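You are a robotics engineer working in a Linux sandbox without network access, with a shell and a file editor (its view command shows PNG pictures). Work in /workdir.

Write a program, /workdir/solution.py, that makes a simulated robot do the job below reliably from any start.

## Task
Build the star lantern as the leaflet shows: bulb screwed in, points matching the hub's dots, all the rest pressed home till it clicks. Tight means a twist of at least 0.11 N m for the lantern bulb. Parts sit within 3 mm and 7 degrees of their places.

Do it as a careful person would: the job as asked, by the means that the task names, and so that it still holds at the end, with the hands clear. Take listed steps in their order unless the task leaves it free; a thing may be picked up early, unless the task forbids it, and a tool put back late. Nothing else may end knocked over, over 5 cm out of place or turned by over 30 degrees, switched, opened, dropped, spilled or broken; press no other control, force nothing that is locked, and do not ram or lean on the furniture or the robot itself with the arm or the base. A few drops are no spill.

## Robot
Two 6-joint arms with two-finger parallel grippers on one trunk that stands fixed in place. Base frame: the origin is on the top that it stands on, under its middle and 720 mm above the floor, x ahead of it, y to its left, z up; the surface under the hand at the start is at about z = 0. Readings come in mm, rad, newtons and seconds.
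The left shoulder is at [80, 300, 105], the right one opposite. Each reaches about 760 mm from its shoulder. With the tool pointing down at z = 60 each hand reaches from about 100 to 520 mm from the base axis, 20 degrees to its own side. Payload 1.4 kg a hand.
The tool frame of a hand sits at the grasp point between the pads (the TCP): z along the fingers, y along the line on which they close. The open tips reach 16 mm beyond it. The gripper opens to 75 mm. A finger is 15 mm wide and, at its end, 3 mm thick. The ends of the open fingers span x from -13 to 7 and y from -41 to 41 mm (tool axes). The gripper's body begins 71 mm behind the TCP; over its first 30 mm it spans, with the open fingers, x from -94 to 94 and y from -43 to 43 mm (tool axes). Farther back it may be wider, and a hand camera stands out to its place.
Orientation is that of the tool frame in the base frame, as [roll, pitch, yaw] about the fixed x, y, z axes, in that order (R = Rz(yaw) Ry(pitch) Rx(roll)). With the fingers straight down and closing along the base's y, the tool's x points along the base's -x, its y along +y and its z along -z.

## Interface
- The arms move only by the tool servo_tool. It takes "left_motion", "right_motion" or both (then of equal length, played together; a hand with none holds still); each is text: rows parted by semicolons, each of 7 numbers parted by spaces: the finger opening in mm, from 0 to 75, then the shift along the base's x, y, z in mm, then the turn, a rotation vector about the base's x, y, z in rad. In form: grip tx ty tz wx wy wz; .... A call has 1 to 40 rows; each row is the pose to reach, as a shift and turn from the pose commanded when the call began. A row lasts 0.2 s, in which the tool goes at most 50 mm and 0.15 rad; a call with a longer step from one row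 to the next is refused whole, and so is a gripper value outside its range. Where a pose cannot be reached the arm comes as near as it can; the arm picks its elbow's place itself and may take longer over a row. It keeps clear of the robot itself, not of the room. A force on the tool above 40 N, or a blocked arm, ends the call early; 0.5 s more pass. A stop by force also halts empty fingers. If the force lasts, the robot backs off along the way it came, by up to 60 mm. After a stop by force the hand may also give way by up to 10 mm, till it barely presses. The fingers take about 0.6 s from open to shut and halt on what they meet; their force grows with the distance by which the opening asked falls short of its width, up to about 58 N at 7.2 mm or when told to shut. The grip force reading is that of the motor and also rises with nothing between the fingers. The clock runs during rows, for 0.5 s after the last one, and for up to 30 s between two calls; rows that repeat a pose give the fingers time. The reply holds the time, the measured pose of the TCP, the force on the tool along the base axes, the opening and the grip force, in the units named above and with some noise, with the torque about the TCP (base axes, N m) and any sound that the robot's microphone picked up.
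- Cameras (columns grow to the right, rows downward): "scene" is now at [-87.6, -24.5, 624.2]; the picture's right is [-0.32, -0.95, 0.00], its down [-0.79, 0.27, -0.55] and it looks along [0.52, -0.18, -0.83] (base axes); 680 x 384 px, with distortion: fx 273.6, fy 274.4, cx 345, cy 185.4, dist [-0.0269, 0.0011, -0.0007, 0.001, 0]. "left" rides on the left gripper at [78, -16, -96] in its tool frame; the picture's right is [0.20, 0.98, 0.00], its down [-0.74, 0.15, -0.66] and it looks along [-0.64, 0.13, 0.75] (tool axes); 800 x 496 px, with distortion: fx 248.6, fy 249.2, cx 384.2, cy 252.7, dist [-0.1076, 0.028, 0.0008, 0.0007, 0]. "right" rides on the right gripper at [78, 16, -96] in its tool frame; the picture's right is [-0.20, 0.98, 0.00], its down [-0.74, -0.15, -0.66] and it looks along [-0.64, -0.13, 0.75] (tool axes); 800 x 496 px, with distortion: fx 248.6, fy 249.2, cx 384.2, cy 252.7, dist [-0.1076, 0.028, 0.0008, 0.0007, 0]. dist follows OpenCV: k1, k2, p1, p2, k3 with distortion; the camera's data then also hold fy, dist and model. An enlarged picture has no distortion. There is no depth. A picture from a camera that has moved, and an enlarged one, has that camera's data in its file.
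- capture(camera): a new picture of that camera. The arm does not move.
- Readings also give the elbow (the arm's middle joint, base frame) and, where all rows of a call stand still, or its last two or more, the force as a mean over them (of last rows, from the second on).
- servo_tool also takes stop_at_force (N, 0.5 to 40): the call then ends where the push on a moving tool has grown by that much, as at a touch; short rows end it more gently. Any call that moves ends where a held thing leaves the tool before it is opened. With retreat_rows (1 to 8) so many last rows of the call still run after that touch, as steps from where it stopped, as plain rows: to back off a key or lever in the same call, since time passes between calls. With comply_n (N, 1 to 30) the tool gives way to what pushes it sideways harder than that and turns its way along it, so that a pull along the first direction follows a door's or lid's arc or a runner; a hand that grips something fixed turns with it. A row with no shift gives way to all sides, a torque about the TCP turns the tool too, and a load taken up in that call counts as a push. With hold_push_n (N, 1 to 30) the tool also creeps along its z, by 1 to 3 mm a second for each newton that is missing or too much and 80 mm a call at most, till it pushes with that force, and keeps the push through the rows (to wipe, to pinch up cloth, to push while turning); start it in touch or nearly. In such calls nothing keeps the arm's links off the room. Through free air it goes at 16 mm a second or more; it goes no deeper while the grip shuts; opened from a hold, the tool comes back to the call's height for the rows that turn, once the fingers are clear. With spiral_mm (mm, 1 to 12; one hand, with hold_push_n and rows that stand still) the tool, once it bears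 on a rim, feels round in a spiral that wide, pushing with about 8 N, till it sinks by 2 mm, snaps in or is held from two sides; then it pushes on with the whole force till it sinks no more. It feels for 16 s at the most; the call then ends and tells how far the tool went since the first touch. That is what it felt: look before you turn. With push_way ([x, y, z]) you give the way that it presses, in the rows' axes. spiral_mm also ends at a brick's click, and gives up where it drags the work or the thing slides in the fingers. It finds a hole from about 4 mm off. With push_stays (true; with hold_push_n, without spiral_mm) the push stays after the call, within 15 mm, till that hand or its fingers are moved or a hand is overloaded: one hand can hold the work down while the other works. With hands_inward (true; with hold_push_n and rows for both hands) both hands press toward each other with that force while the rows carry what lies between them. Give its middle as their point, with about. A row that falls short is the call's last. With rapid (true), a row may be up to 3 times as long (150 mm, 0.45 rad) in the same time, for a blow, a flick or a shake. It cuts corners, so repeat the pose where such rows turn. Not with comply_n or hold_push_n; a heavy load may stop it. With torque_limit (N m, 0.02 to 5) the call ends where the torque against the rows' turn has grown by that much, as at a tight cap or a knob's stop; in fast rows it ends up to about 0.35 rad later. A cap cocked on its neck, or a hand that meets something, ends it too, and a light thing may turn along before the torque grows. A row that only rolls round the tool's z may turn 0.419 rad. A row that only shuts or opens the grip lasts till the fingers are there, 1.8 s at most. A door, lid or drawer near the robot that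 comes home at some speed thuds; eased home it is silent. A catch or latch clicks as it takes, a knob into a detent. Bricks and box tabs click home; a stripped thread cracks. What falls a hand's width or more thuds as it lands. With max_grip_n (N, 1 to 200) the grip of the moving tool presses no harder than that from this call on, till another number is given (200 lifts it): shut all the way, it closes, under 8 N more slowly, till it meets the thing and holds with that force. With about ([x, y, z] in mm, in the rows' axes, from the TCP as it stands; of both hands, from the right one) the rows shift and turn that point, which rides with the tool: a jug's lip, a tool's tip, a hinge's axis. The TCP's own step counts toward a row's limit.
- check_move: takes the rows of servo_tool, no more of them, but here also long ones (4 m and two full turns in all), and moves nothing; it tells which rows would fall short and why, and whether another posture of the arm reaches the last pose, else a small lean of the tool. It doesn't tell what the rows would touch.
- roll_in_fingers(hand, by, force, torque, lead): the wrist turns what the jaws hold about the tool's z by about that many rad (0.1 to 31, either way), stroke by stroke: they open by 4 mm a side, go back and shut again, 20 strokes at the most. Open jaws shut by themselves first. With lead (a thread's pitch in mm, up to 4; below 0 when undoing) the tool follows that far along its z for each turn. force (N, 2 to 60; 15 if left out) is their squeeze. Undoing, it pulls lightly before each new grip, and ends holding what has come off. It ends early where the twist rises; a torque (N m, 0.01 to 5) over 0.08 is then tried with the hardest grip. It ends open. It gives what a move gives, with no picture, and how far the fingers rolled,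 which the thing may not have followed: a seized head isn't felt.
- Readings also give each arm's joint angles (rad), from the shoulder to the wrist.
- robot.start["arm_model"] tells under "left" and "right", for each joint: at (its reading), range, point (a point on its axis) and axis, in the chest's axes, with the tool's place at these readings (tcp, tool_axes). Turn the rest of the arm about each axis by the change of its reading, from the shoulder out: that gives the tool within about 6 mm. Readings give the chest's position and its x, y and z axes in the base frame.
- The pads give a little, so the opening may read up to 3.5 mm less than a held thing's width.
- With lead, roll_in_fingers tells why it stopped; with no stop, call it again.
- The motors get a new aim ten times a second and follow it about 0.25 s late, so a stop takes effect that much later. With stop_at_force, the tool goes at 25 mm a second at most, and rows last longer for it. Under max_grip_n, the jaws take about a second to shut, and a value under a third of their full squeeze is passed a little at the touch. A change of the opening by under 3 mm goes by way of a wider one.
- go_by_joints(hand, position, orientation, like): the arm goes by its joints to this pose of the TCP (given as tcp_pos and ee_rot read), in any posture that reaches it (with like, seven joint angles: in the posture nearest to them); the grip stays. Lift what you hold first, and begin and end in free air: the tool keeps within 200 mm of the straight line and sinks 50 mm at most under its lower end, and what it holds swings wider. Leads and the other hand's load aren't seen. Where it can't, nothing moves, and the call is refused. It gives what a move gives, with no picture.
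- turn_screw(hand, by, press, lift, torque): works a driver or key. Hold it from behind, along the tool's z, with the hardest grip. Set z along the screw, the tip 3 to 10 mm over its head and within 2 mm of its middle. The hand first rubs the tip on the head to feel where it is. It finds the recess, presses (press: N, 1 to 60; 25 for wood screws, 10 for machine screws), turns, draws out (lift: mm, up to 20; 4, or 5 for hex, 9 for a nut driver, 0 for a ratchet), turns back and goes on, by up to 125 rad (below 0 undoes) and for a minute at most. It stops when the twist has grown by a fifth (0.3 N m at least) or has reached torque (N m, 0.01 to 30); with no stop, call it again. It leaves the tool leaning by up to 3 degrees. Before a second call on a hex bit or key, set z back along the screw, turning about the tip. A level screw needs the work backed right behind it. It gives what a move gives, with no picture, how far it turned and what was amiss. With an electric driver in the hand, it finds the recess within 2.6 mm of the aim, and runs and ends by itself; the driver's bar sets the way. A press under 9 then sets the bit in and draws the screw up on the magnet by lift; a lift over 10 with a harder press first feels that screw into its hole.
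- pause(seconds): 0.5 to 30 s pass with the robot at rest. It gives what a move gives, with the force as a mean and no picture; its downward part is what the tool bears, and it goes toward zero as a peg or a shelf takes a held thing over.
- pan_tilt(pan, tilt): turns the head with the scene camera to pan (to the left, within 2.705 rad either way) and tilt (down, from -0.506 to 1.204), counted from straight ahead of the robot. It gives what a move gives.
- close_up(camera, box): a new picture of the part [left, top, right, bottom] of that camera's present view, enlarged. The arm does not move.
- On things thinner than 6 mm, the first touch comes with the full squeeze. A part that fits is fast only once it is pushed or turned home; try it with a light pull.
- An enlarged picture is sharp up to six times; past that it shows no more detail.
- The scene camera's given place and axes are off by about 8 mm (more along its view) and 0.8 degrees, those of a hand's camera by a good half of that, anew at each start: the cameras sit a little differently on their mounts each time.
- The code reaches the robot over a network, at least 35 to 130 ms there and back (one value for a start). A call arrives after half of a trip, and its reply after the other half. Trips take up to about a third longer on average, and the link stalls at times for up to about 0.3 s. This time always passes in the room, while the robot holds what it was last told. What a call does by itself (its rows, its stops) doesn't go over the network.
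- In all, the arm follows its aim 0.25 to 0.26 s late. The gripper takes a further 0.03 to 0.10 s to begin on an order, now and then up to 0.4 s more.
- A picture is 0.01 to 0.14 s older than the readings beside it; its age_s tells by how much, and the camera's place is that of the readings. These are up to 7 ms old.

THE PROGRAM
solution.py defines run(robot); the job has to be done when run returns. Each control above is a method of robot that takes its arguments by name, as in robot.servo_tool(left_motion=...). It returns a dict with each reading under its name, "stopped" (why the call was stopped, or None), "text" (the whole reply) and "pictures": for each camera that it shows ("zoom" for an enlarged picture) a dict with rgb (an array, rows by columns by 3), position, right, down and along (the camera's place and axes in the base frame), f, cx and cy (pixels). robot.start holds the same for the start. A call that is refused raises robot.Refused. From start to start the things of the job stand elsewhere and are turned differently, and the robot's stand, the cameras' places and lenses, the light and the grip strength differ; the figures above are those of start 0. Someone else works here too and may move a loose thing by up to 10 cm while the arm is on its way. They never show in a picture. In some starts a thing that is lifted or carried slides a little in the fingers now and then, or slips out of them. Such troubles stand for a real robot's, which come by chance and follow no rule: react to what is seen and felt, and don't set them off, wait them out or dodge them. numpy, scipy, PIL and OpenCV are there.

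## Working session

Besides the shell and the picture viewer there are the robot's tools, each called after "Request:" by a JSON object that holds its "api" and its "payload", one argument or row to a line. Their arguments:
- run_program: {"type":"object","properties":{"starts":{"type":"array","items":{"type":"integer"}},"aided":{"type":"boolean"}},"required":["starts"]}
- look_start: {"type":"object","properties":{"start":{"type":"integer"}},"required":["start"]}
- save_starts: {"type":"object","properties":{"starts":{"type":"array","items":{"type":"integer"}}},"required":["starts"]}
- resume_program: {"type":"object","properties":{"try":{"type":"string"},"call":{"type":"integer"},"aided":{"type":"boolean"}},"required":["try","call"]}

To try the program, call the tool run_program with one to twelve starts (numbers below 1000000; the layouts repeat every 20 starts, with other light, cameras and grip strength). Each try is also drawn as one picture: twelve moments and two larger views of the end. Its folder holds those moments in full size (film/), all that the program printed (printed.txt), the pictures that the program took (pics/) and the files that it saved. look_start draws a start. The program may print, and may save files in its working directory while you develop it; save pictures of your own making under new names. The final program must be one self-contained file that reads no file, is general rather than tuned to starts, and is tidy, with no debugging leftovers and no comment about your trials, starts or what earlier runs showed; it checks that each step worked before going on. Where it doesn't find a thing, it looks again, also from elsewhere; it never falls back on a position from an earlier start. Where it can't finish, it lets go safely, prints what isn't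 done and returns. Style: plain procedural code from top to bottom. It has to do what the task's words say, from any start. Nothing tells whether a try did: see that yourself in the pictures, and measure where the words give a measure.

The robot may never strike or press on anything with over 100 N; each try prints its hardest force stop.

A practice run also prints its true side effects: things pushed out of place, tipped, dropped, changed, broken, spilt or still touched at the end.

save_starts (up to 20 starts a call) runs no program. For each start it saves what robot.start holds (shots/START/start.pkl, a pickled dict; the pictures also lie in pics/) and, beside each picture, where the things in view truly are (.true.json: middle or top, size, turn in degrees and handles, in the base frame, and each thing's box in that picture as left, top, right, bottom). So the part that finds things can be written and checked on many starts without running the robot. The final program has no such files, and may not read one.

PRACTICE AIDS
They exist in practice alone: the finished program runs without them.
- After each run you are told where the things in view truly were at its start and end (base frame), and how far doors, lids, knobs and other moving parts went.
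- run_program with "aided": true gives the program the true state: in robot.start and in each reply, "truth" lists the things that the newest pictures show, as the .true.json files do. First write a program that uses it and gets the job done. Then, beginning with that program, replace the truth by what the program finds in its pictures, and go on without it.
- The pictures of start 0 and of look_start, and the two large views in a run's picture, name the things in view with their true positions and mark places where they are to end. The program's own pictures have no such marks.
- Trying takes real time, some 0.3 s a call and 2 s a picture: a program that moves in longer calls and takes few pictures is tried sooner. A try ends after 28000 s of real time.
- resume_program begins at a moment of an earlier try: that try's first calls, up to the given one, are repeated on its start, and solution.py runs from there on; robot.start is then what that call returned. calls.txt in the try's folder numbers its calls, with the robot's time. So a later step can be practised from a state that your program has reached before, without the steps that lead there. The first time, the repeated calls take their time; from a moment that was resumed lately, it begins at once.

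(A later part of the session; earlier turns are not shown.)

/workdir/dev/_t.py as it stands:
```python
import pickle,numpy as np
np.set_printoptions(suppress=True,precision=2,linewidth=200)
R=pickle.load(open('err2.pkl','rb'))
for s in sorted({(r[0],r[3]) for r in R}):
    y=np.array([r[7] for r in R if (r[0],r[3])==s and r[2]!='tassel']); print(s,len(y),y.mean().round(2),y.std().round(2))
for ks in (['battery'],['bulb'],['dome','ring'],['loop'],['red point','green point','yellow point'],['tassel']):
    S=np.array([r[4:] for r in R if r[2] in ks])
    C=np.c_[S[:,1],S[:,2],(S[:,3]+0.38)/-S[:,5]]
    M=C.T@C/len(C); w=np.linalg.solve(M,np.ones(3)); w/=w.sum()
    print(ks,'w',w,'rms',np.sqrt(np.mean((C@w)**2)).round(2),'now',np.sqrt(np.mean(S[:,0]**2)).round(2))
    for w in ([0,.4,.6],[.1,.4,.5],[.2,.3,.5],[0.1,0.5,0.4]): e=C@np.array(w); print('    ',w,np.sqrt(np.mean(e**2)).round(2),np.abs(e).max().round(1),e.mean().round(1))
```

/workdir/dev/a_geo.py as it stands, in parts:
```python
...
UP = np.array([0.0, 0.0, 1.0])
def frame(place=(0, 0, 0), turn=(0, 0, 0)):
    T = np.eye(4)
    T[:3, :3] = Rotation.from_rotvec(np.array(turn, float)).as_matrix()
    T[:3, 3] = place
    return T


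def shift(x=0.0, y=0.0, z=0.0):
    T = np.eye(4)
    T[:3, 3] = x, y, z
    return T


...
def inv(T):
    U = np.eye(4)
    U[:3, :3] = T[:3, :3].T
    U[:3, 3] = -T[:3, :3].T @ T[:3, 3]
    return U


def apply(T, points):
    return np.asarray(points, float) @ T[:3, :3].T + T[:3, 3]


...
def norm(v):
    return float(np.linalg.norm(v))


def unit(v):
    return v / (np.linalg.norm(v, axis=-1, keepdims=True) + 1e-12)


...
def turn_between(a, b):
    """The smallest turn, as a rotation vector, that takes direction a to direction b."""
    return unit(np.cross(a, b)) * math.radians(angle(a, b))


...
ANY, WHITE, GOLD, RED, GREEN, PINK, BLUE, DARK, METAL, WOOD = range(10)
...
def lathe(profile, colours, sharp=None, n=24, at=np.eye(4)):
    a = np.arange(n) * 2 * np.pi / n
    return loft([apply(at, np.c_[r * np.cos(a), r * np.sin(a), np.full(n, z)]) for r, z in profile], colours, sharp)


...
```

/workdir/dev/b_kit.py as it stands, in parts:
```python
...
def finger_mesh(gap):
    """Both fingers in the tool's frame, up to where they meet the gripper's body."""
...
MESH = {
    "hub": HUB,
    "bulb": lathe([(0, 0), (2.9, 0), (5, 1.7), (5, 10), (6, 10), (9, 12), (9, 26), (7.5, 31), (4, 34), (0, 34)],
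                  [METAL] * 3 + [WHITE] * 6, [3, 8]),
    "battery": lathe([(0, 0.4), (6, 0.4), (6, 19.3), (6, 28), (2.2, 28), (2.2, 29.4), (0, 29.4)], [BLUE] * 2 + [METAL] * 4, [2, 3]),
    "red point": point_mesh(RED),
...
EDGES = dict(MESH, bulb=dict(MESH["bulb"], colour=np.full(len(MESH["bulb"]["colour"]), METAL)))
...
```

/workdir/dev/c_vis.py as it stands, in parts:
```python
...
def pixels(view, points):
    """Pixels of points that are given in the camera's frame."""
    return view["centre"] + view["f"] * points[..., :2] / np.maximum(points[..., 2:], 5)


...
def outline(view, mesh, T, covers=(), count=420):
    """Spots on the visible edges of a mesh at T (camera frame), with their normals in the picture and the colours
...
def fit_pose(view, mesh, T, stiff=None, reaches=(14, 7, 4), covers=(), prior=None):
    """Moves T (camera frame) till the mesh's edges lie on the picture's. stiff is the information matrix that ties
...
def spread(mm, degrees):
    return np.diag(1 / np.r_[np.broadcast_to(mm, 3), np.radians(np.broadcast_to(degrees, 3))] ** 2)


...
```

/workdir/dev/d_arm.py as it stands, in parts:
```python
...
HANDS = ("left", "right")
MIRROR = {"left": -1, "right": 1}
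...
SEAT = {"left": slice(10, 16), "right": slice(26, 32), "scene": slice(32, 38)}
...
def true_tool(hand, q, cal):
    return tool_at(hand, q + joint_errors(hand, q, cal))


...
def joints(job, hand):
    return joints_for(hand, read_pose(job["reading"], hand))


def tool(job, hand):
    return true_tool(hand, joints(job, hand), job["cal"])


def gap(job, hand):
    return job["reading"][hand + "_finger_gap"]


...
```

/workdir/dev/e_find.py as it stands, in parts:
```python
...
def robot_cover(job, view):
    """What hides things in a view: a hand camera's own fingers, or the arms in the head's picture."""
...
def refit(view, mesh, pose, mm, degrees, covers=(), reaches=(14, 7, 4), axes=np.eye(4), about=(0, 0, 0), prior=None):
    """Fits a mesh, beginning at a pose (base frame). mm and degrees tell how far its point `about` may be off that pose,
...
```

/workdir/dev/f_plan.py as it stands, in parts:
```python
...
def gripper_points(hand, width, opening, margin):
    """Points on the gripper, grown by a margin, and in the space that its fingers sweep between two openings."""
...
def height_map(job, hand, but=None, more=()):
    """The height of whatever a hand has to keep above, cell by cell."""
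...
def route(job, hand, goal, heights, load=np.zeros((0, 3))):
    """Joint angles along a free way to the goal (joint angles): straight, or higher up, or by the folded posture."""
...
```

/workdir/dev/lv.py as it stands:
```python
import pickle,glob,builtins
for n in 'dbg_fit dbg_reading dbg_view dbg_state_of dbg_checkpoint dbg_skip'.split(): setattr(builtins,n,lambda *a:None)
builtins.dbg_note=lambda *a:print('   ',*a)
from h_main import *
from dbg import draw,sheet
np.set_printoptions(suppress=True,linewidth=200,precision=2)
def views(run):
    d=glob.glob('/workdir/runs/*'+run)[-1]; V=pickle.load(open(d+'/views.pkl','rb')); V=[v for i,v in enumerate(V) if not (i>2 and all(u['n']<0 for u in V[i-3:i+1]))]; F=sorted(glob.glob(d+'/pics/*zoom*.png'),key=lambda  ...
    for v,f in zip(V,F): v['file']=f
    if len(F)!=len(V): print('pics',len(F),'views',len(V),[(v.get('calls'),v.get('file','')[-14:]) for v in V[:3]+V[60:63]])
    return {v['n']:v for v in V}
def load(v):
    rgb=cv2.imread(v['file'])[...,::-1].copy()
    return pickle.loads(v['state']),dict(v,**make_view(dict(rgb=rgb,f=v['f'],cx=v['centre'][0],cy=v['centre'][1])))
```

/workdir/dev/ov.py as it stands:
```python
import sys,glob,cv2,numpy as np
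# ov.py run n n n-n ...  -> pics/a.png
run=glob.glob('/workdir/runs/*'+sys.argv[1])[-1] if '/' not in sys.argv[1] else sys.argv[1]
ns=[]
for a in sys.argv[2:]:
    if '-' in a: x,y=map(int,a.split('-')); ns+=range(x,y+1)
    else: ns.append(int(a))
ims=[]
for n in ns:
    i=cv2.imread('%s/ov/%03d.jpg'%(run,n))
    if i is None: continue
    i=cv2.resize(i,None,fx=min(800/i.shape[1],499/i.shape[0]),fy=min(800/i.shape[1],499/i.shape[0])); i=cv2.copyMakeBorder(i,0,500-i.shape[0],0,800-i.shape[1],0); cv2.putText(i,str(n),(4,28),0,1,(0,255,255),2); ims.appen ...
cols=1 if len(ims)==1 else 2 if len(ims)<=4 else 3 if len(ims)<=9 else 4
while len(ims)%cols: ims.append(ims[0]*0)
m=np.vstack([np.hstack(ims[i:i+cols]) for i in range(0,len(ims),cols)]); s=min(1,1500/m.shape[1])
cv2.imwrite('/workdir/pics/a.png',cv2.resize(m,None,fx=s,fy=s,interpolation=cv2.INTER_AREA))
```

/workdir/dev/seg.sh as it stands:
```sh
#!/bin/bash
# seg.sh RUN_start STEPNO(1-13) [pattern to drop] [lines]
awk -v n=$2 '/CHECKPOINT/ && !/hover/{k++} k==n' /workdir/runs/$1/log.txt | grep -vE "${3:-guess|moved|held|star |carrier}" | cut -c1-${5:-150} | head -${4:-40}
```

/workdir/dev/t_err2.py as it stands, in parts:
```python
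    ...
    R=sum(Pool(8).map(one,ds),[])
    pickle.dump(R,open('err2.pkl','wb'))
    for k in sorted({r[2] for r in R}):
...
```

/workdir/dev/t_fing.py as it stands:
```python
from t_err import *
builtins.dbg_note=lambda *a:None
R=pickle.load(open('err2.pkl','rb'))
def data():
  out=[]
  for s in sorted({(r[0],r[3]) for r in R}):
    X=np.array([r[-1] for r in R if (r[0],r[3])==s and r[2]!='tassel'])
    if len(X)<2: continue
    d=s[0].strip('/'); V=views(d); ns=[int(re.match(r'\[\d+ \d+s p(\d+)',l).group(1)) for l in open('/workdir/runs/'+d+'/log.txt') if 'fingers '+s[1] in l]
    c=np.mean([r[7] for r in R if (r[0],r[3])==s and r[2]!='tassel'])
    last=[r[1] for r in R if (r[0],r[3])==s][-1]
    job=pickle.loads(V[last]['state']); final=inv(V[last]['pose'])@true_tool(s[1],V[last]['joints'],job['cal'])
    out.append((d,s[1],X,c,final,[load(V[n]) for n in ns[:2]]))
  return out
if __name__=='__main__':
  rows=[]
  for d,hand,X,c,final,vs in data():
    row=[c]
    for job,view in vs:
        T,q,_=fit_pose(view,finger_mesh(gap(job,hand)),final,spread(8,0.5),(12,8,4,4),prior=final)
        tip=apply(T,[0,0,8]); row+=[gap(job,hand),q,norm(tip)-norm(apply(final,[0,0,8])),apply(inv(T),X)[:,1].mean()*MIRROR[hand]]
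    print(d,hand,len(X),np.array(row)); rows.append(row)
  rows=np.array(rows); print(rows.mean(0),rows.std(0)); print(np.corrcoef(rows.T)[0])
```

```bash
cd /workdir/dev; ./r <<'EOF'
from t_fing import *
D=[x for x in data() if len(x[-1])==2]
for t in (0,0.4,0.6,0.8,1.0):
  rows=[]
  for d,hand,X,c,final,vs in D:
    row=[c]
    for job,view in vs:
        T,q,_=fit_pose(view,finger_mesh(gap(job,hand)+2*t),final,spread(8,0.5),(16,12,8,4,4),prior=final)
        tip=apply(T,[0,0,8]); row+=[q,norm(tip)-norm(apply(final,[0,0,8])),apply(inv(T),X)[:,1].mean()*MIRROR[hand]]
    row+=[row[2]-row[5],(row[3]+row[6])/2]
    rows.append(row)
  rows=np.array(rows); print(t,rows.mean(0),rows.std(0))
EOF
python3 ov.py 020_start9 $(grep 'fingers right' /workdir/runs/020_start9/log.txt | sed 's/.*p\([0-9]*\)\].*fingers.*/\1/' | tr '\n' ' '); grep fingers /workdir/runs/019_start8/log.txt
```

```text
0 [-0.36  0.85  0.96 -0.11  0.73 -2.39 -0.76  3.35 -0.43] [0.13 0.03 0.23 0.08 0.03 0.94 0.23 0.99 0.14]
0.4 [-0.36  0.84  2.53  0.1   0.71  1.15 -0.36  1.38 -0.13] [0.13 0.03 0.26 0.06 0.03 0.39 0.14 0.51 0.09]
0.6 [-0.36  0.84  3.31  0.21  0.69  2.92 -0.16  0.4   0.02] [0.13 0.03 0.27 0.06 0.03 0.44 0.13 0.54 0.08]
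0.8 [-0.36  0.83  4.1   0.31  0.68  4.44  0.01 -0.34  0.16] [0.13 0.03 0.29 0.06 0.04 1.19 0.21 1.12 0.11]
1.0 [-0.36  0.83  4.89  0.42  0.66  6.11  0.22 -1.21  0.32] [0.13 0.03 0.32 0.06 0.04 1.13 0.19 1.2  0.12]
[22 19s p15] fingers left 0.75 [-3.9 -4.  -2.9] [ 0.06 -0.22 -0.53]
[25 22s p17] fingers left 0.69 [-2.7 -3.5 -2.1] [ 0.33 -0.64 -0.2 ]
[33 38s p21] fingers right 0.67 [-0.5  4.3 -7. ] [ 0.25  0.59 -0.18]
```

View /workdir/pics/a.png

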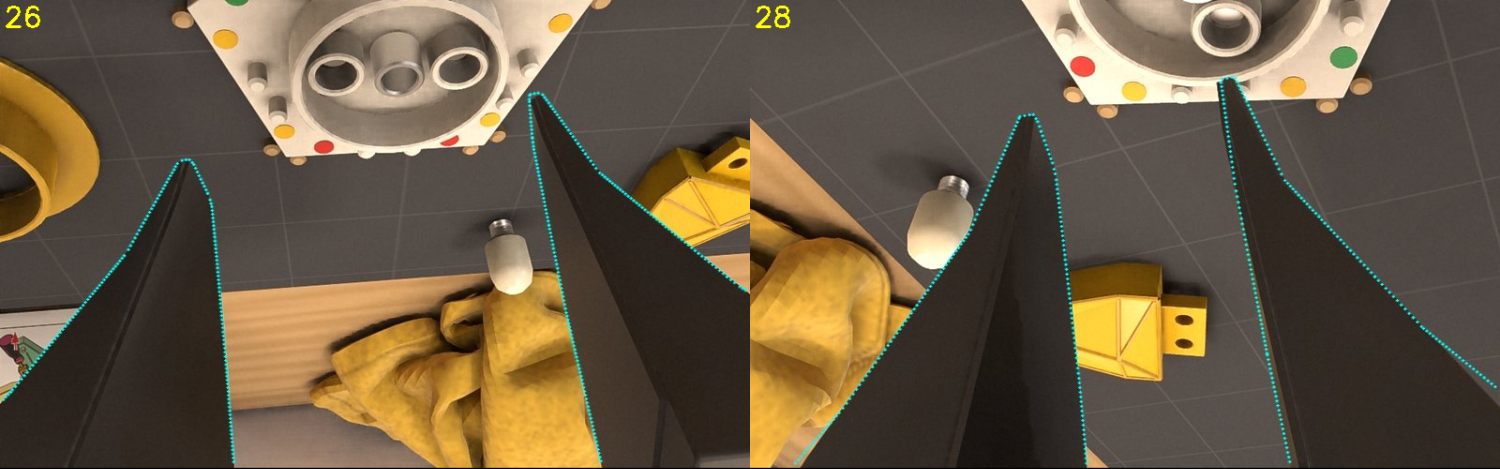

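```bash
cd /workdir/dev; ./r <<'EOF'
from t_err import *
S=[]
for d in sorted(glob.glob('/workdir/runs/019_start*')+glob.glob('/workdir/runs/020_start*')):
    V=pickle.load(open(d+'/views.pkl','rb')); v=[v for v in V if v['n']>0][-1]; job=pickle.loads(v['state'])
    for h in HANDS:
        M=job[h]['mount']; c=job['cal'][SEAT[h]]
        eye=(M@frame(c[:3],c[3:]))[:3,3]
        ray=unit(np.array([0,0,8])-eye)
        S.append(np.r_[c[:3],np.degrees(c[3:]),eye*[1,MIRROR[h],1],norm(eye-[0,0,8]),M[:3,3]*[1,MIRROR[h],1],norm(M[:3,3]-[0,0,8])])
S=np.array(S); print(len(S)); print(S.mean(0)); print(S.std(0))
EOF
cat fit_fing.py | head -30
```

```text
48
[  0.6   -0.29   1.85   0.35   0.03  -0.04  77.39  15.25 -95.15 129.9   78.2   16.24 -96.74 131.71]
[2.41 2.55 5.88 0.24 0.28 0.3  4.15 2.34 4.84 5.85 0.44 0.42 0.39 0.4 ]
from dbg import *; from shapes import *; import pickle,time,sys
def tool(d,h): 
    T=np.eye(4); T[:3,:3]=Rotation.from_euler('xyz',d[h+'_ee_rot']).as_matrix(); T[:3,3]=d[h+'_tcp_pos']; return T
def undist(p,f=750,c=(400,150),size=(800,500)):
    K=np.array([[p['f'],0,p['cx']],[0,p['fy'],p['cy']],[0,0,1]]); K2=np.array([[f,0,c[0]],[0,f,c[1]],[0,0,1.]])
    m=cv2.initUndistortRectifyMap(K,np.array(p['dist']),None,K2,size,cv2.CV_32FC1)
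    return dict(p,rgb=cv2.remap(p['rgb'],*m,cv2.INTER_CUBIC),f=f,cx=c[0],cy=c[1])
V=[];Ts=[]
m=finger_m(finger_p,75)
for s in range(20):
    d=pickle.load(open(f'/workdir/shots/{s}/start.pkl','rb'))
    for h in('left','right'):
        v=make_view(undist(d['pictures'][h],600,(400,180))); T0=inv(v['pose'])@tool(d,h); best=None
        for o in [(0,0,0),(4,0,3),(-4,0,-3),(0,4,0),(0,-4,0)]:
            T,q,_=fit_pose(v,m,T0@shift(*o),spread(4,.5),(24,14,7,4),prior=T0)
            if best is None or q>best[0]: best=q,T
        if best[0]>.5: V.append(v);Ts.append(best[1]); v['T0']=T0
print(len(V))
import dbg
sp=dbg.spread; dbg.spread=lambda a,b: sp(8,.4)
p,Ts=shapefit(V,Ts,lambda p:finger_m(p,75),finger_p,['g'],reaches=(10,7,5,4,4),sig=.7)
O=np.array([np.r_[(inv(v['T0'])@T)[:3,3],np.degrees(turn_of(inv(v['T0'])@T))] for v,T in zip(V,Ts)]); print(O.mean(0).round(2),O.std(0).round(2))
sheet([draw(v,[(finger_m(p,75),T)],1,1.2)[:420,100:700] for v,T in list(zip(V,Ts))[:6]],3,'a.png')
```

```bash
cd /workdir/dev; ./r <<'EOF'
from lv import *
out=[]
for run,n in (('020_start9',87),('020_start9',88),('020_start21',59),('020_start18',64),('020_start28',92),('020_start10',81)):
    V=views(run); im=cv2.imread(V[n]['file']); ov=cv2.imread('/workdir/runs/%s/ov/%03d.jpg'%(run,n))
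    h,w=im.shape[:2]; print(h,w,V[n]['f'])
    out.append(np.vstack([cv2.resize(i[:,w//2-120:w//2+120],(250,int(250*h/240))) [:520] for i in (im,ov)]))
H=min(o.shape[0] for o in out)
cv2.imwrite('/workdir/pics/a.png',np.hstack([o[:H] for o in out]))
EOF
```

```text
499 800 1473.3
499 800 1472.2
499 800 591.0
499 800 583.0
499 800 1481.4
499 800 1485.6
```

View /workdir/pics/a.png

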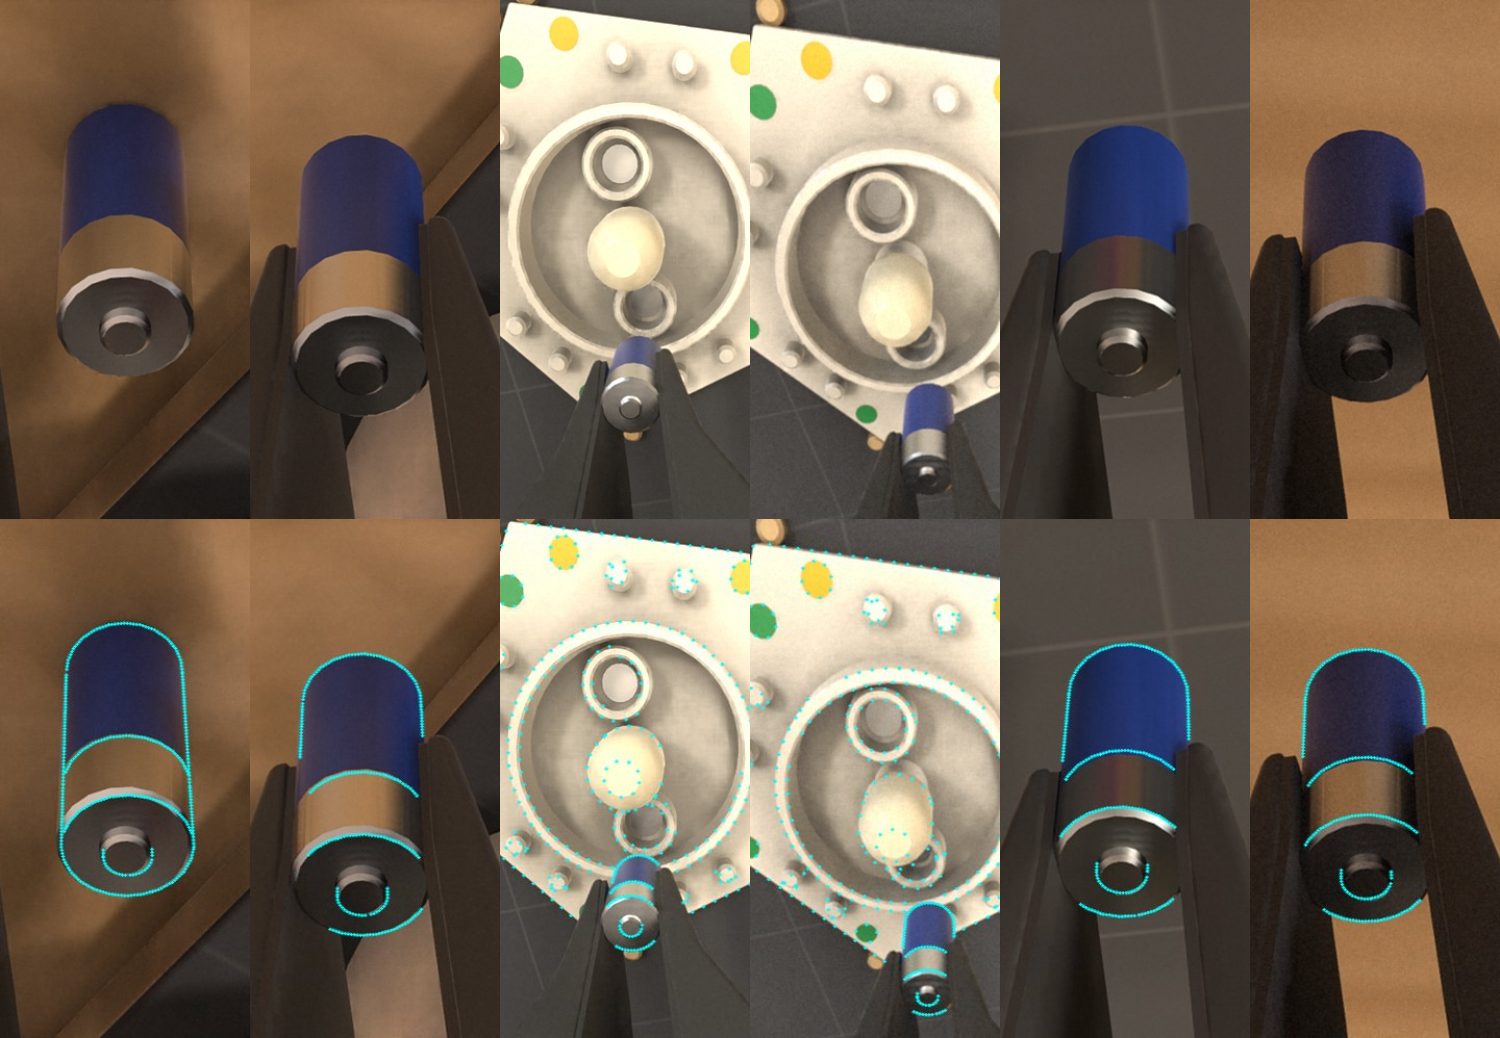

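```bash
cd /workdir/dev; ./r <<'EOF'
from t_err import *
from scipy.optimize import minimize
builtins.dbg_note=lambda *a:None
R=[r for r in pickle.load(open('err2.pkl','rb')) if r[2]=='battery']
D=[]
for r in R:
    V=views(r[0].strip('/')); job,view=load(V[r[1]]); j2=pickle.loads(V[r[1]+1]['state'])
    part=[p for p in j2['parts'] if p['state']=='held'][0]; T=tool(job,r[3]); P=T@part['pose']
    P=shift(*apply(view['pose'],r[-1])-apply(P,part['centre']))@P
    ray=unit(apply(P,part['centre'])-view['pose'][:3,3])
    D.append((view,P,part['centre'],ray,robot_cover(job,view)))
def mesh(p,sharp=[2,3,4]):
    z0,zb,zt,rc,top,rn,zn,r=p
    return lathe([(0,z0),(r,z0),(r,zb),(r,zt),(rc,top),(rn,top),(rn,zn),(0,zn)],[BLUE]*2+[METAL]*5,sharp)
def ev(m,sig):
    out=[]
    for view,P,c,ray,cov in D:
        A=frame(turn=turn_between(UP,ray))
        p,q,_=refit(view,m,P,(3,3,sig),(2,2,2),cov,(8,5),A,c)
        out.append((q,(apply(p,c)-apply(P,c))@ray))
    return np.array(out)
def rep(m): a=ev(m,0.02); b=ev(m,10); print('q %.3f  free: %.2f +- %.2f max %.1f'%(a[:,0].mean(),b[:,1].mean(),b[:,1].std(),abs(b[:,1]).max()))
rep(MESH['battery'])
p=np.array([0.4,19.3,27.6,5.4,28.2,2.2,29.6,6.0]); rep(mesh(p))
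f=lambda p:-ev(mesh(p),0.02)[:,0].mean()
best=f(p)
for step in (0.25,0.12,0.06):
  for it in range(2):
    for i in range(1,8):
        for s in (1,-1):
            while True:
                t=p.copy(); t[i]+=s*step*(0.3 if i==7 else 1); v=f(t)
                if v<best-1e-4: p,best=t,v
                else: break
  print(p,best)
rep(mesh(p)); rep(mesh(p,[2,3])); rep(mesh(p,[2,4])); rep(mesh(p,[2]))
EOF
```

```text
q 0.736  free: 1.30 +- 1.61 max 5.9
q 0.783  free: -0.44 +- 0.63 max 2.1
[ 0.4  19.55 27.6   5.4  28.2   2.2  29.6   6.  ] -0.8229402826194089
[ 0.4  19.55 27.6   5.52 28.32  2.2  29.48  6.  ] -0.8535362570804007
[ 0.4  19.61 27.66  5.52 28.32  2.2  29.48  6.02] -0.8577446737646042
q 0.858  free: 0.24 +- 0.58 max 1.5
q 0.864  free: 0.68 +- 1.37 max 6.2
q 0.854  free: 0.29 +- 0.57 max 1.3
q 0.860  free: 0.55 +- 0.90 max 3.0
```

```bash
cd /workdir/dev; cat > t_shape.py <<'EOF'
from t_err import *
builtins.dbg_note=lambda *a:None
def data(kind):
    D=[]
    for r in [r for r in pickle.load(open('err2.pkl','rb')) if r[2]==kind]:
        V=views(r[0].strip('/')); job,view=load(V[r[1]]); j2=pickle.loads(V[r[1]+1]['state'])
        part=[p for p in j2['parts'] if p['state']=='held'][0]; T=tool(job,r[3]); P=T@part['pose']
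        P=shift(*apply(view['pose'],r[-1])-apply(P,part['centre']))@P
        ray=unit(apply(P,part['centre'])-view['pose'][:3,3])
        D.append((view,P,part['centre'],ray,robot_cover(job,view)))
    return D
def ev(D,m,sig):
    out=[]
    for view,P,c,ray,cov in D:
        A=frame(turn=turn_between(UP,ray))
        p,q,_=refit(view,m,P,(3,3,sig),(2,2,2),cov,(8,5),A,c)
        out.append((q,(apply(p,c)-apply(P,c))@ray))
    return np.array(out)
def rep(D,m): a=ev(D,m,0.02); b=ev(D,m,10); print('q %.3f  free: %.2f +- %.2f max %.1f'%(a[:,0].mean(),b[:,1].mean(),b[:,1].std(),abs(b[:,1]).max()))
def descend(D,mesh,p,steps=(0.3,0.12,0.05)):
    f=lambda p:-ev(D,mesh(p),0.02)[:,0].mean()
    p=np.array(p,float); best=f(p)
    for step in steps:
      for it in range(2):
        for i in range(len(p)):
            for s in (1,-1):
                while True:
                    t=p.copy(); t[i]+=s*step; v=f(t)
                    if v<best-5e-4: p,best=t,v
                    else: break
      print(p,best)
    return p
EOF
./r <<'EOF'
from t_shape import *
D=data('bulb'); rep(D,EDGES['bulb'])
def mesh(p,sharp=[3,8]):
    r,z1,z2,r3,z3,r4,z4,rb=p
    return lathe([(0,0),(2.9,0),(rb,1.7),(rb,10),(6,10),(r,z1),(r,z2),(r3,z3),(r4,z4),(0,z4)],METAL,sharp)
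p=descend(D,mesh,[9,12,26,7.5,31,4,34,5]); rep(D,mesh(p)); rep(D,mesh(p,[3]))
out=[]
for view,P,c,ray,cov in D[::4]:
    m=mesh(p); q,_,_=refit(view,m,P,(3,3,.02),2,cov,(8,5),frame(turn=turn_between(UP,ray)),c)
    im=view['rgb'][...,::-1].copy(); im2=im.copy(); T=inv(view['pose'])@q
    for u in pixels(view,apply(T,outline(view,m,T,[],200)['spots'])): cv2.circle(im2,tuple(int(round(v)) for v in u),1,(255,255,0),-1)
    out.append(np.vstack([im[:,275:525],im2[:,275:525]]))
cv2.imwrite('/workdir/pics/a.png',np.hstack(out))
EOF
```

```text
q 0.747  free: -0.46 +- 0.60 max 1.4
[ 9.  11.7 26.   7.5 31.   4.  34.   5. ] -0.7477231900362651
[ 9.   11.82 25.88  7.5  31.    4.   34.    5.  ] -0.7584249018744099
[ 9.   11.82 25.88  7.5  31.    4.   34.    5.  ] -0.7584249018744099
q 0.758  free: 0.00 +- 0.63 max 1.5
q 0.825  free: 0.06 +- 0.61 max 1.6
```

View /workdir/pics/a.png

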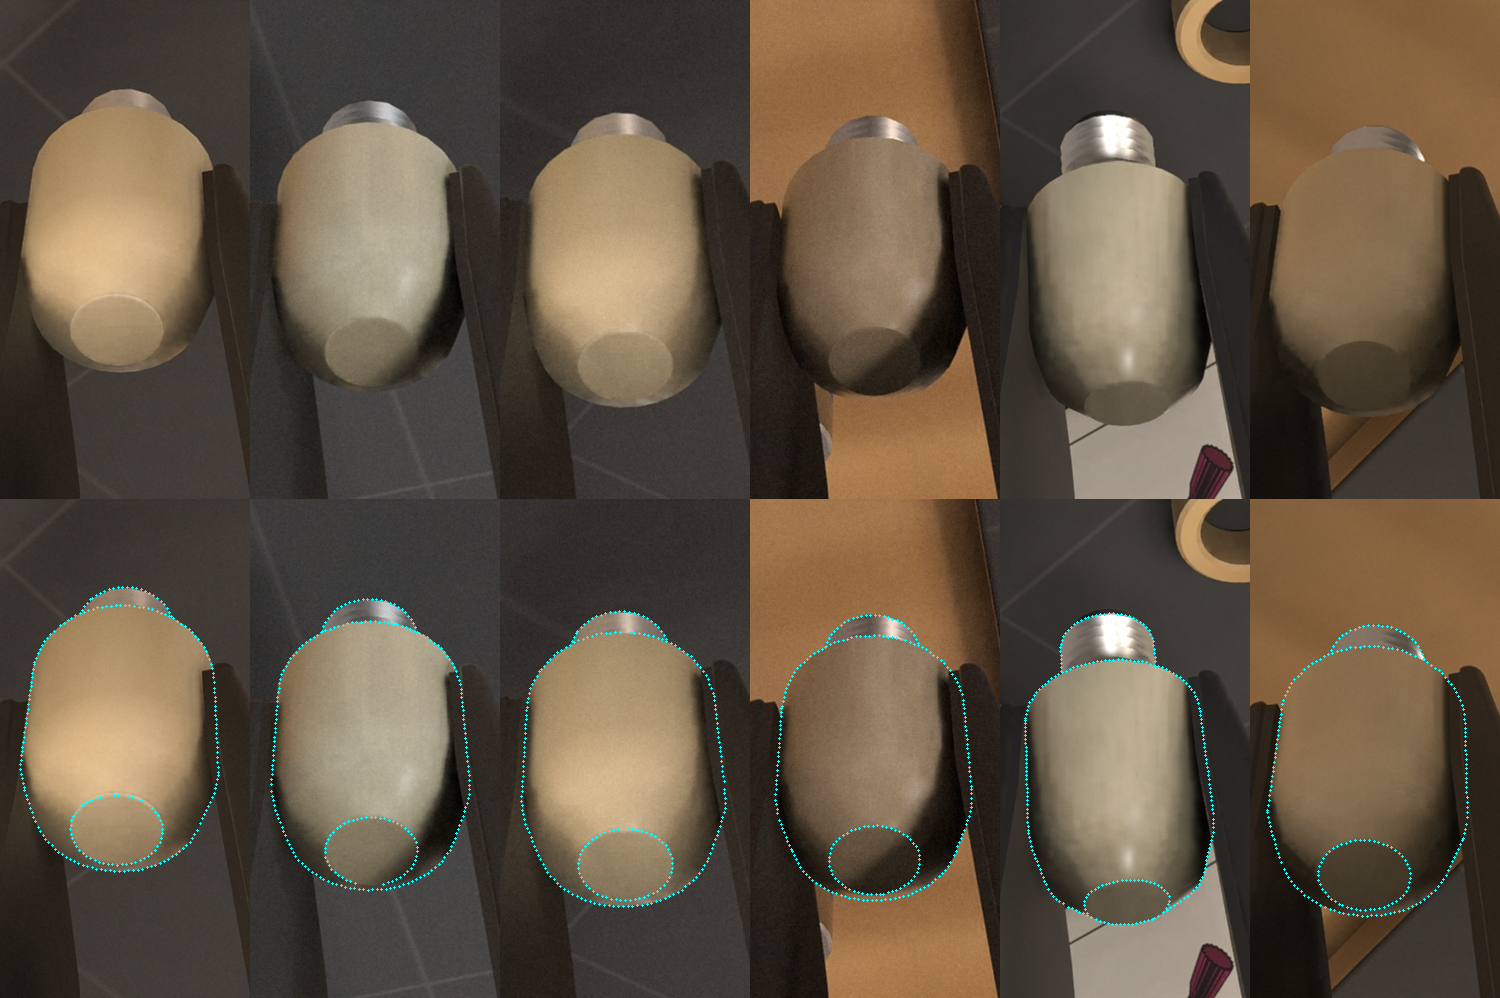

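```bash
cd /workdir/dev; ./seg.sh 020_start26 1 'carrier' 70 170; python3 ov.py 020_start26 74-78; ./r <<'EOF'
from lv import *
V=views('020_start26')
for n in (60,73,74,75,76,77,78): print(n,[(t['centre'],t['tilt']) for t in V[n]['truth'] if 'bulb' in t['name'] or 'hub' in t['name']])
V=views('020_start19'); last=None
for n in sorted(V):
    if n>0 and V[n]['truth']:
        t=[(t['centre'],t['yaw']) for t in V[n]['truth'] if 'leaf' in t['name']]
        if t and t!=last: print(n,t); last=t
EOF
```

```text
[115 123s p73] CHECKPOINT bulb real 316
[115 123s p73] PLAN bulb right (18, 0, 0, 15) 0 3.7 True [ 386. -201.   20.] [0. 0. 1.]
[120 130s p76]    guess bulb score 0.93 quality 0.81 sure 0.83 [432.8 -28.5  19.6] [-0.99 -0.11 -0.01]
[120 130s p76]    guess bulb score 0.85 quality 0.52 sure 0.62 [440.8 -31.3  19.4] [-0.96 -0.05  0.27]
[120 130s p76] seen from above bulb [-78.8  27.9 -14.9] [ 11.3  89.5 -17.4] inf 0
[120 130s p76] NO PLAN bulb [(array([433., -29.,  20.]), array([-0.99, -0.11, -0.01]))]
[122 135s p77]    guess bulb score 0.91 quality 0.77 sure 0.80 [432.4 -28.7  20.5] [-1.   -0.07  0.04]
[122 135s p77]    guess bulb score 0.91 quality 0.78 sure 0.80 [432.4 -28.7  20.5] [-1.   -0.04  0.04]
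[122 135s p77] NO PLAN bulb [(array([432., -29.,  20.]), array([-0.99, -0.11,  0.04]))]
[124 138s p78]    guess bulb score 0.86 quality 0.71 sure 0.74 [432.1 -29.3  20.9] [-0.98 -0.17  0.07]
[124 138s p78]    guess bulb score 0.87 quality 0.74 sure 0.76 [432.3 -29.3  20.7] [-1.   -0.01 -0.03]
[124 138s p78]    guess bulb score 0.77 quality 0.43 sure 0.53 [438.9 -34.   23.7] [-0.97 -0.04  0.25]
[124 138s p78] NO PLAN bulb [(array([432., -29.,  21.]), array([-0.99, -0.11, -0.03]))]
[124 138s p78] STEP bulb False 15s
[125 143s p78] END real 354
60 [([520.0, -61.0, 26.0], 0), ([377.0, -200.0, 19.0], 0)]
73 [([520.0, -61.0, 26.0], 0), ([377.0, -200.0, 19.0], 0)]
74 [([458.0, -40.0, 18.0], 86), ([377.0, -200.0, 19.0], 0)]
75 [([431.0, -31.0, 18.0], 90), ([377.0, -200.0, 19.0], 0)]
76 [([430.0, -31.0, 18.0], 90), ([377.0, -200.0, 19.0], 0)]
77 [([430.0, -31.0, 18.0], 90), ([377.0, -200.0, 19.0], 0)]
78 [([430.0, -31.0, 18.0], 90), ([377.0, -200.0, 19.0], 0)]
37 [([555.0, -566.0, 133.0], -90.0)]
```

View /workdir/pics/a.png

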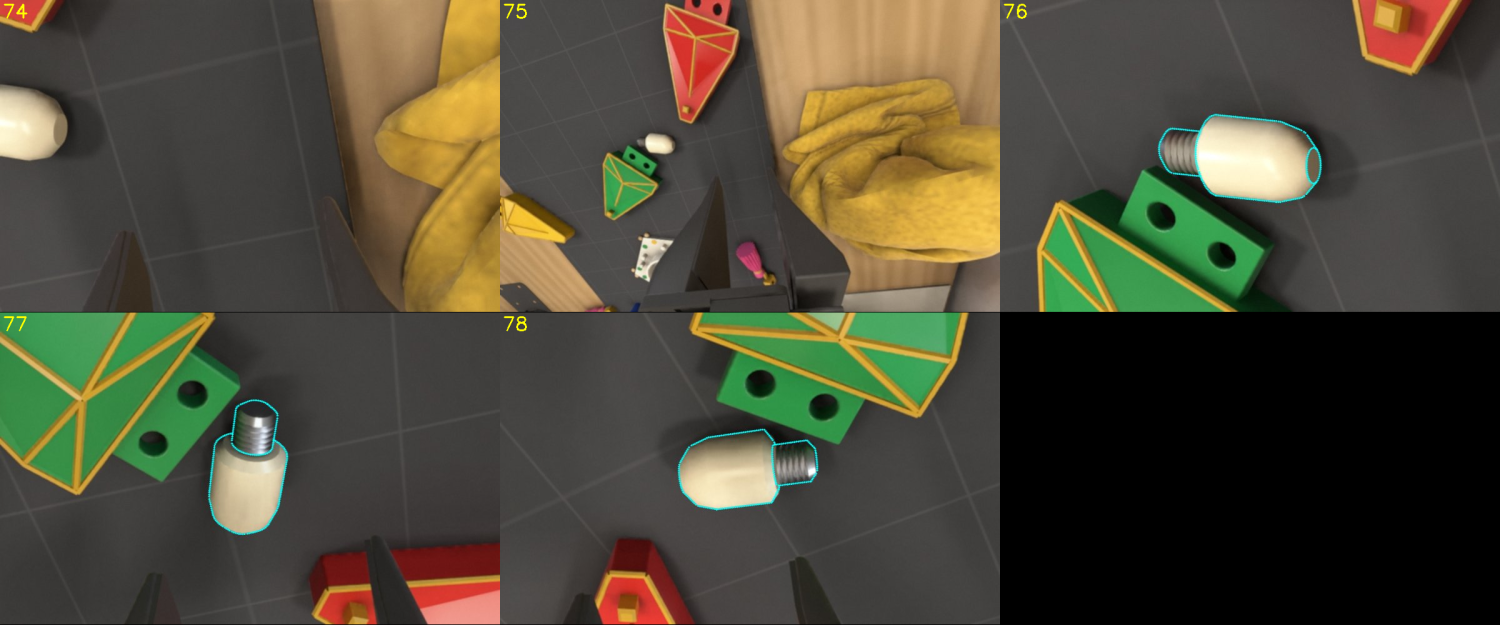

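```bash
cd /workdir/dev; sed -n 108,122p /workdir/runs/020_start26/calls.txt | cut -c1-260; ls /workdir/runs/020_start26 | head -20; ./r <<'EOF'
from lv import *
job=pickle.load(open('/workdir/runs/020_start26/state_115.pkl','rb'))
V=views('020_start26')
b=[p for p in job['parts'] if p['kind']=='bulb'][0]; print(b['pose'][:3,3])
print(joints(job,'left'),joints(job,'right'),job['left']['parking'],job['right']['parking'], V[73]['camera'],V[74]['camera'],V[74]['joints'])
print(true_tool('right',V[74]['joints'],job['cal']).round(2))
path=route(job,'right',V[74]['joints'],height_map(job,'right'))
path=[joints(job,'right')]+path
fine=np.vstack([np.linspace(a,b_,8) for a,b_ in zip(path,path[1:])])
for q in fine:
    P=apply(true_tool('right',q,job['cal']),gripper_points('right',75,75,0)); print(true_tool('right',q,job['cal'])[:3,3].round(), np.linalg.norm(P-[520,-61,43],axis=1).min().round())
import json
for s in range(20):
    t=json.load(open(glob.glob('/workdir/shots/%d/pics/*scene*.true.json'%s)[0]))
    t=t if isinstance(t,list) else t.get('things',t)
    print(s,[(x['name'][:7],x['centre']) for x in t if 'leaf' in x['name'] or 'hub' in x['name'] or 'shirt' in x['name']])
EOF
```

```text
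108 114.8 s servo_tool
109 114.9 s close_up
110 118.9 s servo_tool
111 121.0 s servo_tool
112 121.1 s close_up
113 123.2 s servo_tool
114 123.3 s close_up
115 123.5 s close_up
116 126.3 s servo_tool
117 130.3 s servo_tool
118 130.4 s close_up
119 130.7 s close_up
120 131.2 s close_up
121 134.9 s servo_tool
122 135.1 s close_up
calls.txt
film
film.png
log.txt
ov
pics
printed.txt
solution.py
state_115.pkl
views.pkl
[523.89 -60.59   9.03]
[-0.83 -0.44  2.2   1.23  1.54  0.78] [-1.21 -0.24  1.74  1.35  1.57 -0.02] [ 0.4  -0.25  1.75  1.35  1.57  0.  ] [-1.2  -0.25  1.75  1.35  1.57  0.  ] left right [0.3  0.94 0.65 1.48 1.28 1.92]
[[  0.04   1.     0.   522.89]
 [  0.96  -0.04   0.26 -65.54]
 [  0.26  -0.01  -0.97  97.17]
 [  0.     0.     0.     1.  ]]
[ 137. -511.  198.] 542.0
[ 217. -512.  202.] 497.0
[ 302. -490.  200.] 444.0
[ 383. -443.  192.] 384.0
[ 453. -373.  179.] 319.0
[ 503. -282.  158.] 236.0
[ 528. -177.  131.] 130.0
[523. -66.  97.] 52.0
0 [('lantern', [377.0, -100.0, 19.0]), ('star la', [653.0, -410.0, 133.0])]
1 [('lantern', [377.0, -200.0, 19.0])]
2 [('lantern', [327.0, 150.0, 19.0]), ('small y', [606.0, 229.0, 32.0])]
3 [('lantern', [377.0, -200.0, 19.0]), ('small y', [656.0, -121.0, 32.0]), ('star la', [653.0, -510.0, 133.0])]
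4 [('star la', [603.0, -360.0, 133.0]), ('lantern', [327.0, -50.0, 19.0])]
5 []
6 [('lantern', [377.0, -200.0, 19.0]), ('small y', [656.0, -121.0, 32.0])]
7 [('lantern', [377.0, -100.0, 19.0]), ('small y', [656.0, -21.0, 32.0])]
8 [('lantern', [277.0, -200.0, 19.0]), ('small y', [556.0, -121.0, 32.0]), ('star la', [553.0, -510.0, 133.0])]
9 [('lantern', [377.0, -200.0, 19.0]), ('small y', [656.0, -121.0, 32.0])]
10 [('star la', [553.0, -410.0, 133.0]), ('small y', [556.0, -21.0, 32.0]), ('lantern', [277.0, -100.0, 19.0])]
11 [('lantern', [377.0, -100.0, 19.0]), ('star la', [653.0, -410.0, 133.0])]
12 [('lantern', [377.0, -200.0, 19.0]), ('small y', [656.0, -121.0, 32.0])]
13 [('lantern', [377.0, -100.0, 19.0]), ('star la', [653.0, -410.0, 133.0]), ('small y', [656.0, -21.0, 32.0])]
14 [('lantern', [327.0, 150.0, 19.0]), ('small y', [606.0, 229.0, 32.0])]
15 [('lantern', [377.0, -100.0, 19.0]), ('star la', [653.0, -410.0, 133.0])]
16 [('lantern', [377.0, -100.0, 19.0]), ('small y', [656.0, -21.0, 32.0])]
17 [('lantern', [377.0, -200.0, 19.0])]
18 [('lantern', [327.0, -250.0, 19.0]), ('small y', [606.0, -171.0, 32.0])]
19 [('lantern', [277.0, -200.0, 19.0]), ('small y', [556.0, -121.0, 32.0])]
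```

```bash
cd /workdir/dev; ./r <<'EOF'
from lv import *
for d in sorted(glob.glob('/workdir/runs/01[5-9]_start*')+glob.glob('/workdir/runs/020_start*')):
    try: V=pickle.load(open(d+'/views.pkl','rb'))
    except Exception: continue
    seen={}
    hub=None
    for v in V:
        for t in v.get('truth') or []:
            if 'hub' in t['name'] and hub is None: hub=np.array(t['centre'])
    if hub is None: continue
    for v in V:
        for t in v.get('truth') or []:
            if 'leaf' in t['name'] or 'small y' in t['name']:
                r=tuple((np.array(t['centre'])-hub)[:2].astype(int).tolist())+(t['yaw'],); seen.setdefault(t['name'][:7],{}).setdefault(r,v['n'])
    print(d[-11:],seen)
EOF
cat /workdir/runs/020_start19/printed.txt; python3 - <<'EOF'
import cv2,glob,numpy as np
F=sorted(glob.glob('/workdir/runs/020_start19/film/*')); print(F)
cv2.imwrite('/workdir/pics/a.png',np.hstack([cv2.resize(cv2.imread(f),(700,500)) for f in F[:2]]))
EOF
```

```text
The lantern is built.
['/workdir/runs/020_start19/film/00_0s.png', '/workdir/runs/020_start19/film/01_40s.png', '/workdir/runs/020_start19/film/02_81s.png', '/workdir/runs/020_start19/film/03_125s.png', '/workdir/runs/020_start19/film/04_179s.png', '/workdir/runs/020_start19/film/05_250s.png', '/workdir/runs/020_start19/film/06_314s.png', '/workdir/runs/020_start19/film/07_441s.png', '/workdir/runs/020_start19/film/08_615s.png', '/workdir/runs/020_start19/film/09_763s.png', '/workdir/runs/020_start19/film/10_894s.png', '/workdir/runs/020_start19/film/11_998s.png']Traceback (most recent call last):
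  File "/workdir/dev/_t.py", line 14, in <module>
    r=tuple((np.array(t['centre'])-hub)[:2].astype(int).tolist())+(t['yaw'],); seen.setdefault(t['name'][:7],{}).setdefault(r,v['n'])
                                                                   ~^^^^^^^
KeyError: 'yaw'
```

View /workdir/pics/a.png

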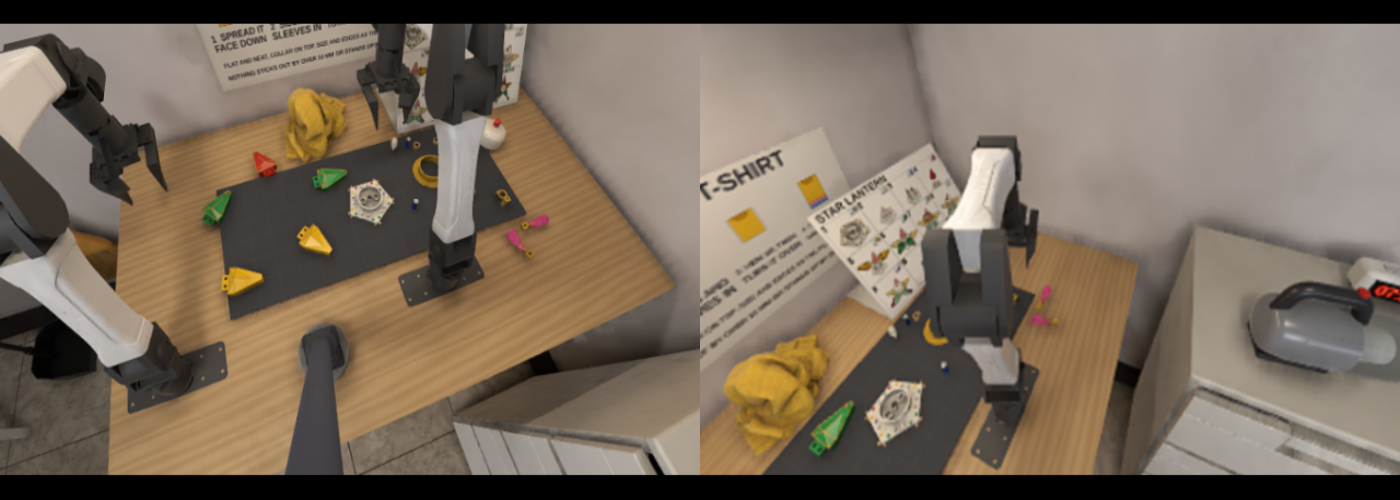

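```bash
cd /workdir/dev; sed -i "s/(t\['yaw'\],)/(t.get('yaw'),)/" _t.py; python3 _t.py | cut -c1-150
```

```text
/015_start1 {'small y': {(279, 79, None): 4}, 'star la': {(276, -310, -90.0): 61}}
/016_start0 {'star la': {(276, -310, -90.0): 1, (279, -309, -90.0): 544}, 'small y': {(279, 79, None): 23}}
016_start11 {'star la': {(276, -310, -90.0): 1}, 'small y': {(279, 79, None): 19}}
016_start16 {'small y': {(279, 79, None): 1}, 'star la': {(276, -310, -90.0): 81}}
016_start19 {'small y': {(279, 79, None): 1}, 'star la': {(278, -366, -90.0): 37}}
/016_start2 {'small y': {(279, 79, None): 1}, 'star la': {(282, -314, -90.0): 32}}
/016_start3 {'small y': {(279, 79, None): 1}, 'star la': {(276, -310, -90.0): 1}}
/016_start4 {'star la': {(276, -310, -90.0): 1}, 'small y': {(279, 79, None): 17}}
/016_start5 {'small y': {(279, 79, None): 23}, 'star la': {(276, -310, -90.0): 45}}
/016_start6 {'small y': {(279, 79, None): 1}, 'star la': {(276, -310, -90.0): 54}}
/016_start7 {'small y': {(279, 79, None): 1}, 'star la': {(276, -310, -90.0): 35}}
/016_start8 {'small y': {(279, 79, None): 1}, 'star la': {(276, -310, -90.0): 1}}
/016_start9 {'small y': {(279, 79, None): 1}, 'star la': {(276, -310, -90.0): 48}}
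/017_start0 {'star la': {(276, -310, -90.0): 1}, 'small y': {(279, 79, None): 23}}
017_start11 {'star la': {(276, -310, -90.0): 1}, 'small y': {(279, 79, None): 18}}
017_start13 {'star la': {(276, -310, -90.0): 1, (282, -309, -90.0): 92}, 'small y': {(279, 79, None): 1, (279, 80, None): 92}}
017_start16 {'small y': {(279, 79, None): 1}}
017_start17 {'small y': {(279, 79, None): 16}, 'star la': {(276, -310, -90.0): 39}}
/017_start2 {'small y': {(279, 79, None): 1}, 'star la': {(282, -314, -90.0): 31}}
/017_start3 {'small y': {(279, 79, None): 1}, 'star la': {(276, -310, -90.0): 1}}
/017_start4 {'star la': {(276, -310, -90.0): 1}, 'small y': {(279, 79, None): 17}}
/017_start7 {'small y': {(279, 79, None): 1}}
/017_start8 {'small y': {(279, 79, None): 1}, 'star la': {(276, -310, -90.0): 1}}
018_start16 {'small y': {(279, 79, None): 1}}
/018_start2 {'small y': {(279, 79, None): 1}, 'star la': {(282, -314, -90.0): 31}}
/018_start4 {'star la': {(276, -310, -90.0): 1}, 'small y': {(279, 79, None): 18}}
/019_start0 {'star la': {(276, -310, -90.0): 1}, 'small y': {(279, 79, None): 23}}
/019_start1 {'small y': {(279, 79, None): 20}, 'star la': {(276, -310, -90.0): 43}}
019_start11 {'star la': {(276, -310, -90.0): 1}, 'small y': {(279, 79, None): 18}}
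019_start13 {'star la': {(276, -310, -90.0): 1}, 'small y': {(279, 79, None): 1}}
019_start16 {'small y': {(279, 79, None): 1}, 'star la': {(276, -310, -90.0): 48}}
/019_start2 {'small y': {(279, 79, None): 1}, 'star la': {(282, -314, -90.0): 31}}
/019_start3 {'small y': {(279, 79, None): 1}, 'star la': {(276, -310, -90.0): 1}}
/019_start4 {'star la': {(276, -310, -90.0): 1}, 'small y': {(279, 79, None): 17}}
/019_start5 {'small y': {(279, 79, None): 22}, 'star la': {(276, -310, -90.0): 43}}
/019_start6 {'small y': {(279, 79, None): 1}, 'star la': {(276, -310, -90.0): 53}}
/019_start7 {'small y': {(279, 79, None): 1}, 'star la': {(276, -310, -90.0): 36}}
/019_start8 {'small y': {(279, 79, None): 1}, 'star la': {(276, -310, -90.0): 1}}
020_start10 {'star la': {(276, -310, -90.0): 1}, 'small y': {(279, 79, None): 1}}
020_start12 {'small y': {(279, 79, None): 1}, 'star la': {(276, -310, -90.0): 53}}
020_start14 {'small y': {(279, 79, None): 1}, 'star la': {(276, -310, -90.0): 27}}
020_start15 {'star la': {(276, -310, -90.0): 1}, 'small y': {(279, 79, None): 18}}
020_start17 {'small y': {(279, 79, None): 16}, 'star la': {(276, -310, -90.0): 40}}
020_start18 {'small y': {(279, 79, None): 1}, 'star la': {(276, -310, -90.0): 42}}
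020_start19 {'small y': {(279, 79, None): 1}, 'star la': {(278, -366, -90.0): 37}}
020_start21 {'small y': {(279, 79, None): 19}, 'star la': {(276, -310, -90.0): 40}}
020_start26 {'small y': {(279, 79, None): 1}, 'star la': {(276, -310, -90.0): 51}}
020_start28 {'small y': {(279, 79, None): 1}, 'star la': {(276, -310, -90.0): 1}}
020_start36 {'small y': {(279, 79, None): 1}, 'star la': {(276, -310, -90.0): 49}}
/020_start9 {'small y': {(279, 79, None): 1}, 'star la': {(276, -310, -90.0): 42}}
```

Request:
{"api": "look_start", "payload": {
  "start": 19
}}

```text
time: 0.0
left_tcp_pos: [396.4, 294.5, 115.5]
left_ee_rot: [-3.131, -0.014, -3.14]
left_ft_force: [-0.3, -0.2, -0.9]
left_moment: [-0.03, 0.01, -0.03]
left_finger_gap: 74.9
left_grasp_force: 0.1
left_joint angles: [0.009, 0.436, 0.0, 1.332, 1.388, 1.56, 0.01]
left_elbow: [191.9, 298.9, 343.9]
right_tcp_pos: [398.8, -294.9, 120.7]
right_ee_rot: [3.131, -0.019, 3.138]
right_ft_force: [0.2, -0.2, -0.1]
right_moment: [0.01, 0.03, -0.02]
right_finger_gap: 74.9
right_grasp_force: 0.0
right_joint angles: [0.009, 0.454, 0.0, 1.286, 1.421, 1.56, 0.012]
right_elbow: [196.1, -299.1, 342.0]
chest position: [0.2, 0.1, 104.9]
chest axes: [[1.0, 0.0, 0.0], [0.0, 1.0, 0.0], [0.0, 0.0, 1.0]]
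head pan, tilt: [-0.339, 1.096]
pictures: runs/021_start19/pics/000_scene.png, runs/021_start19/pics/000_right.png, runs/021_start19/pics/000_left.png
```

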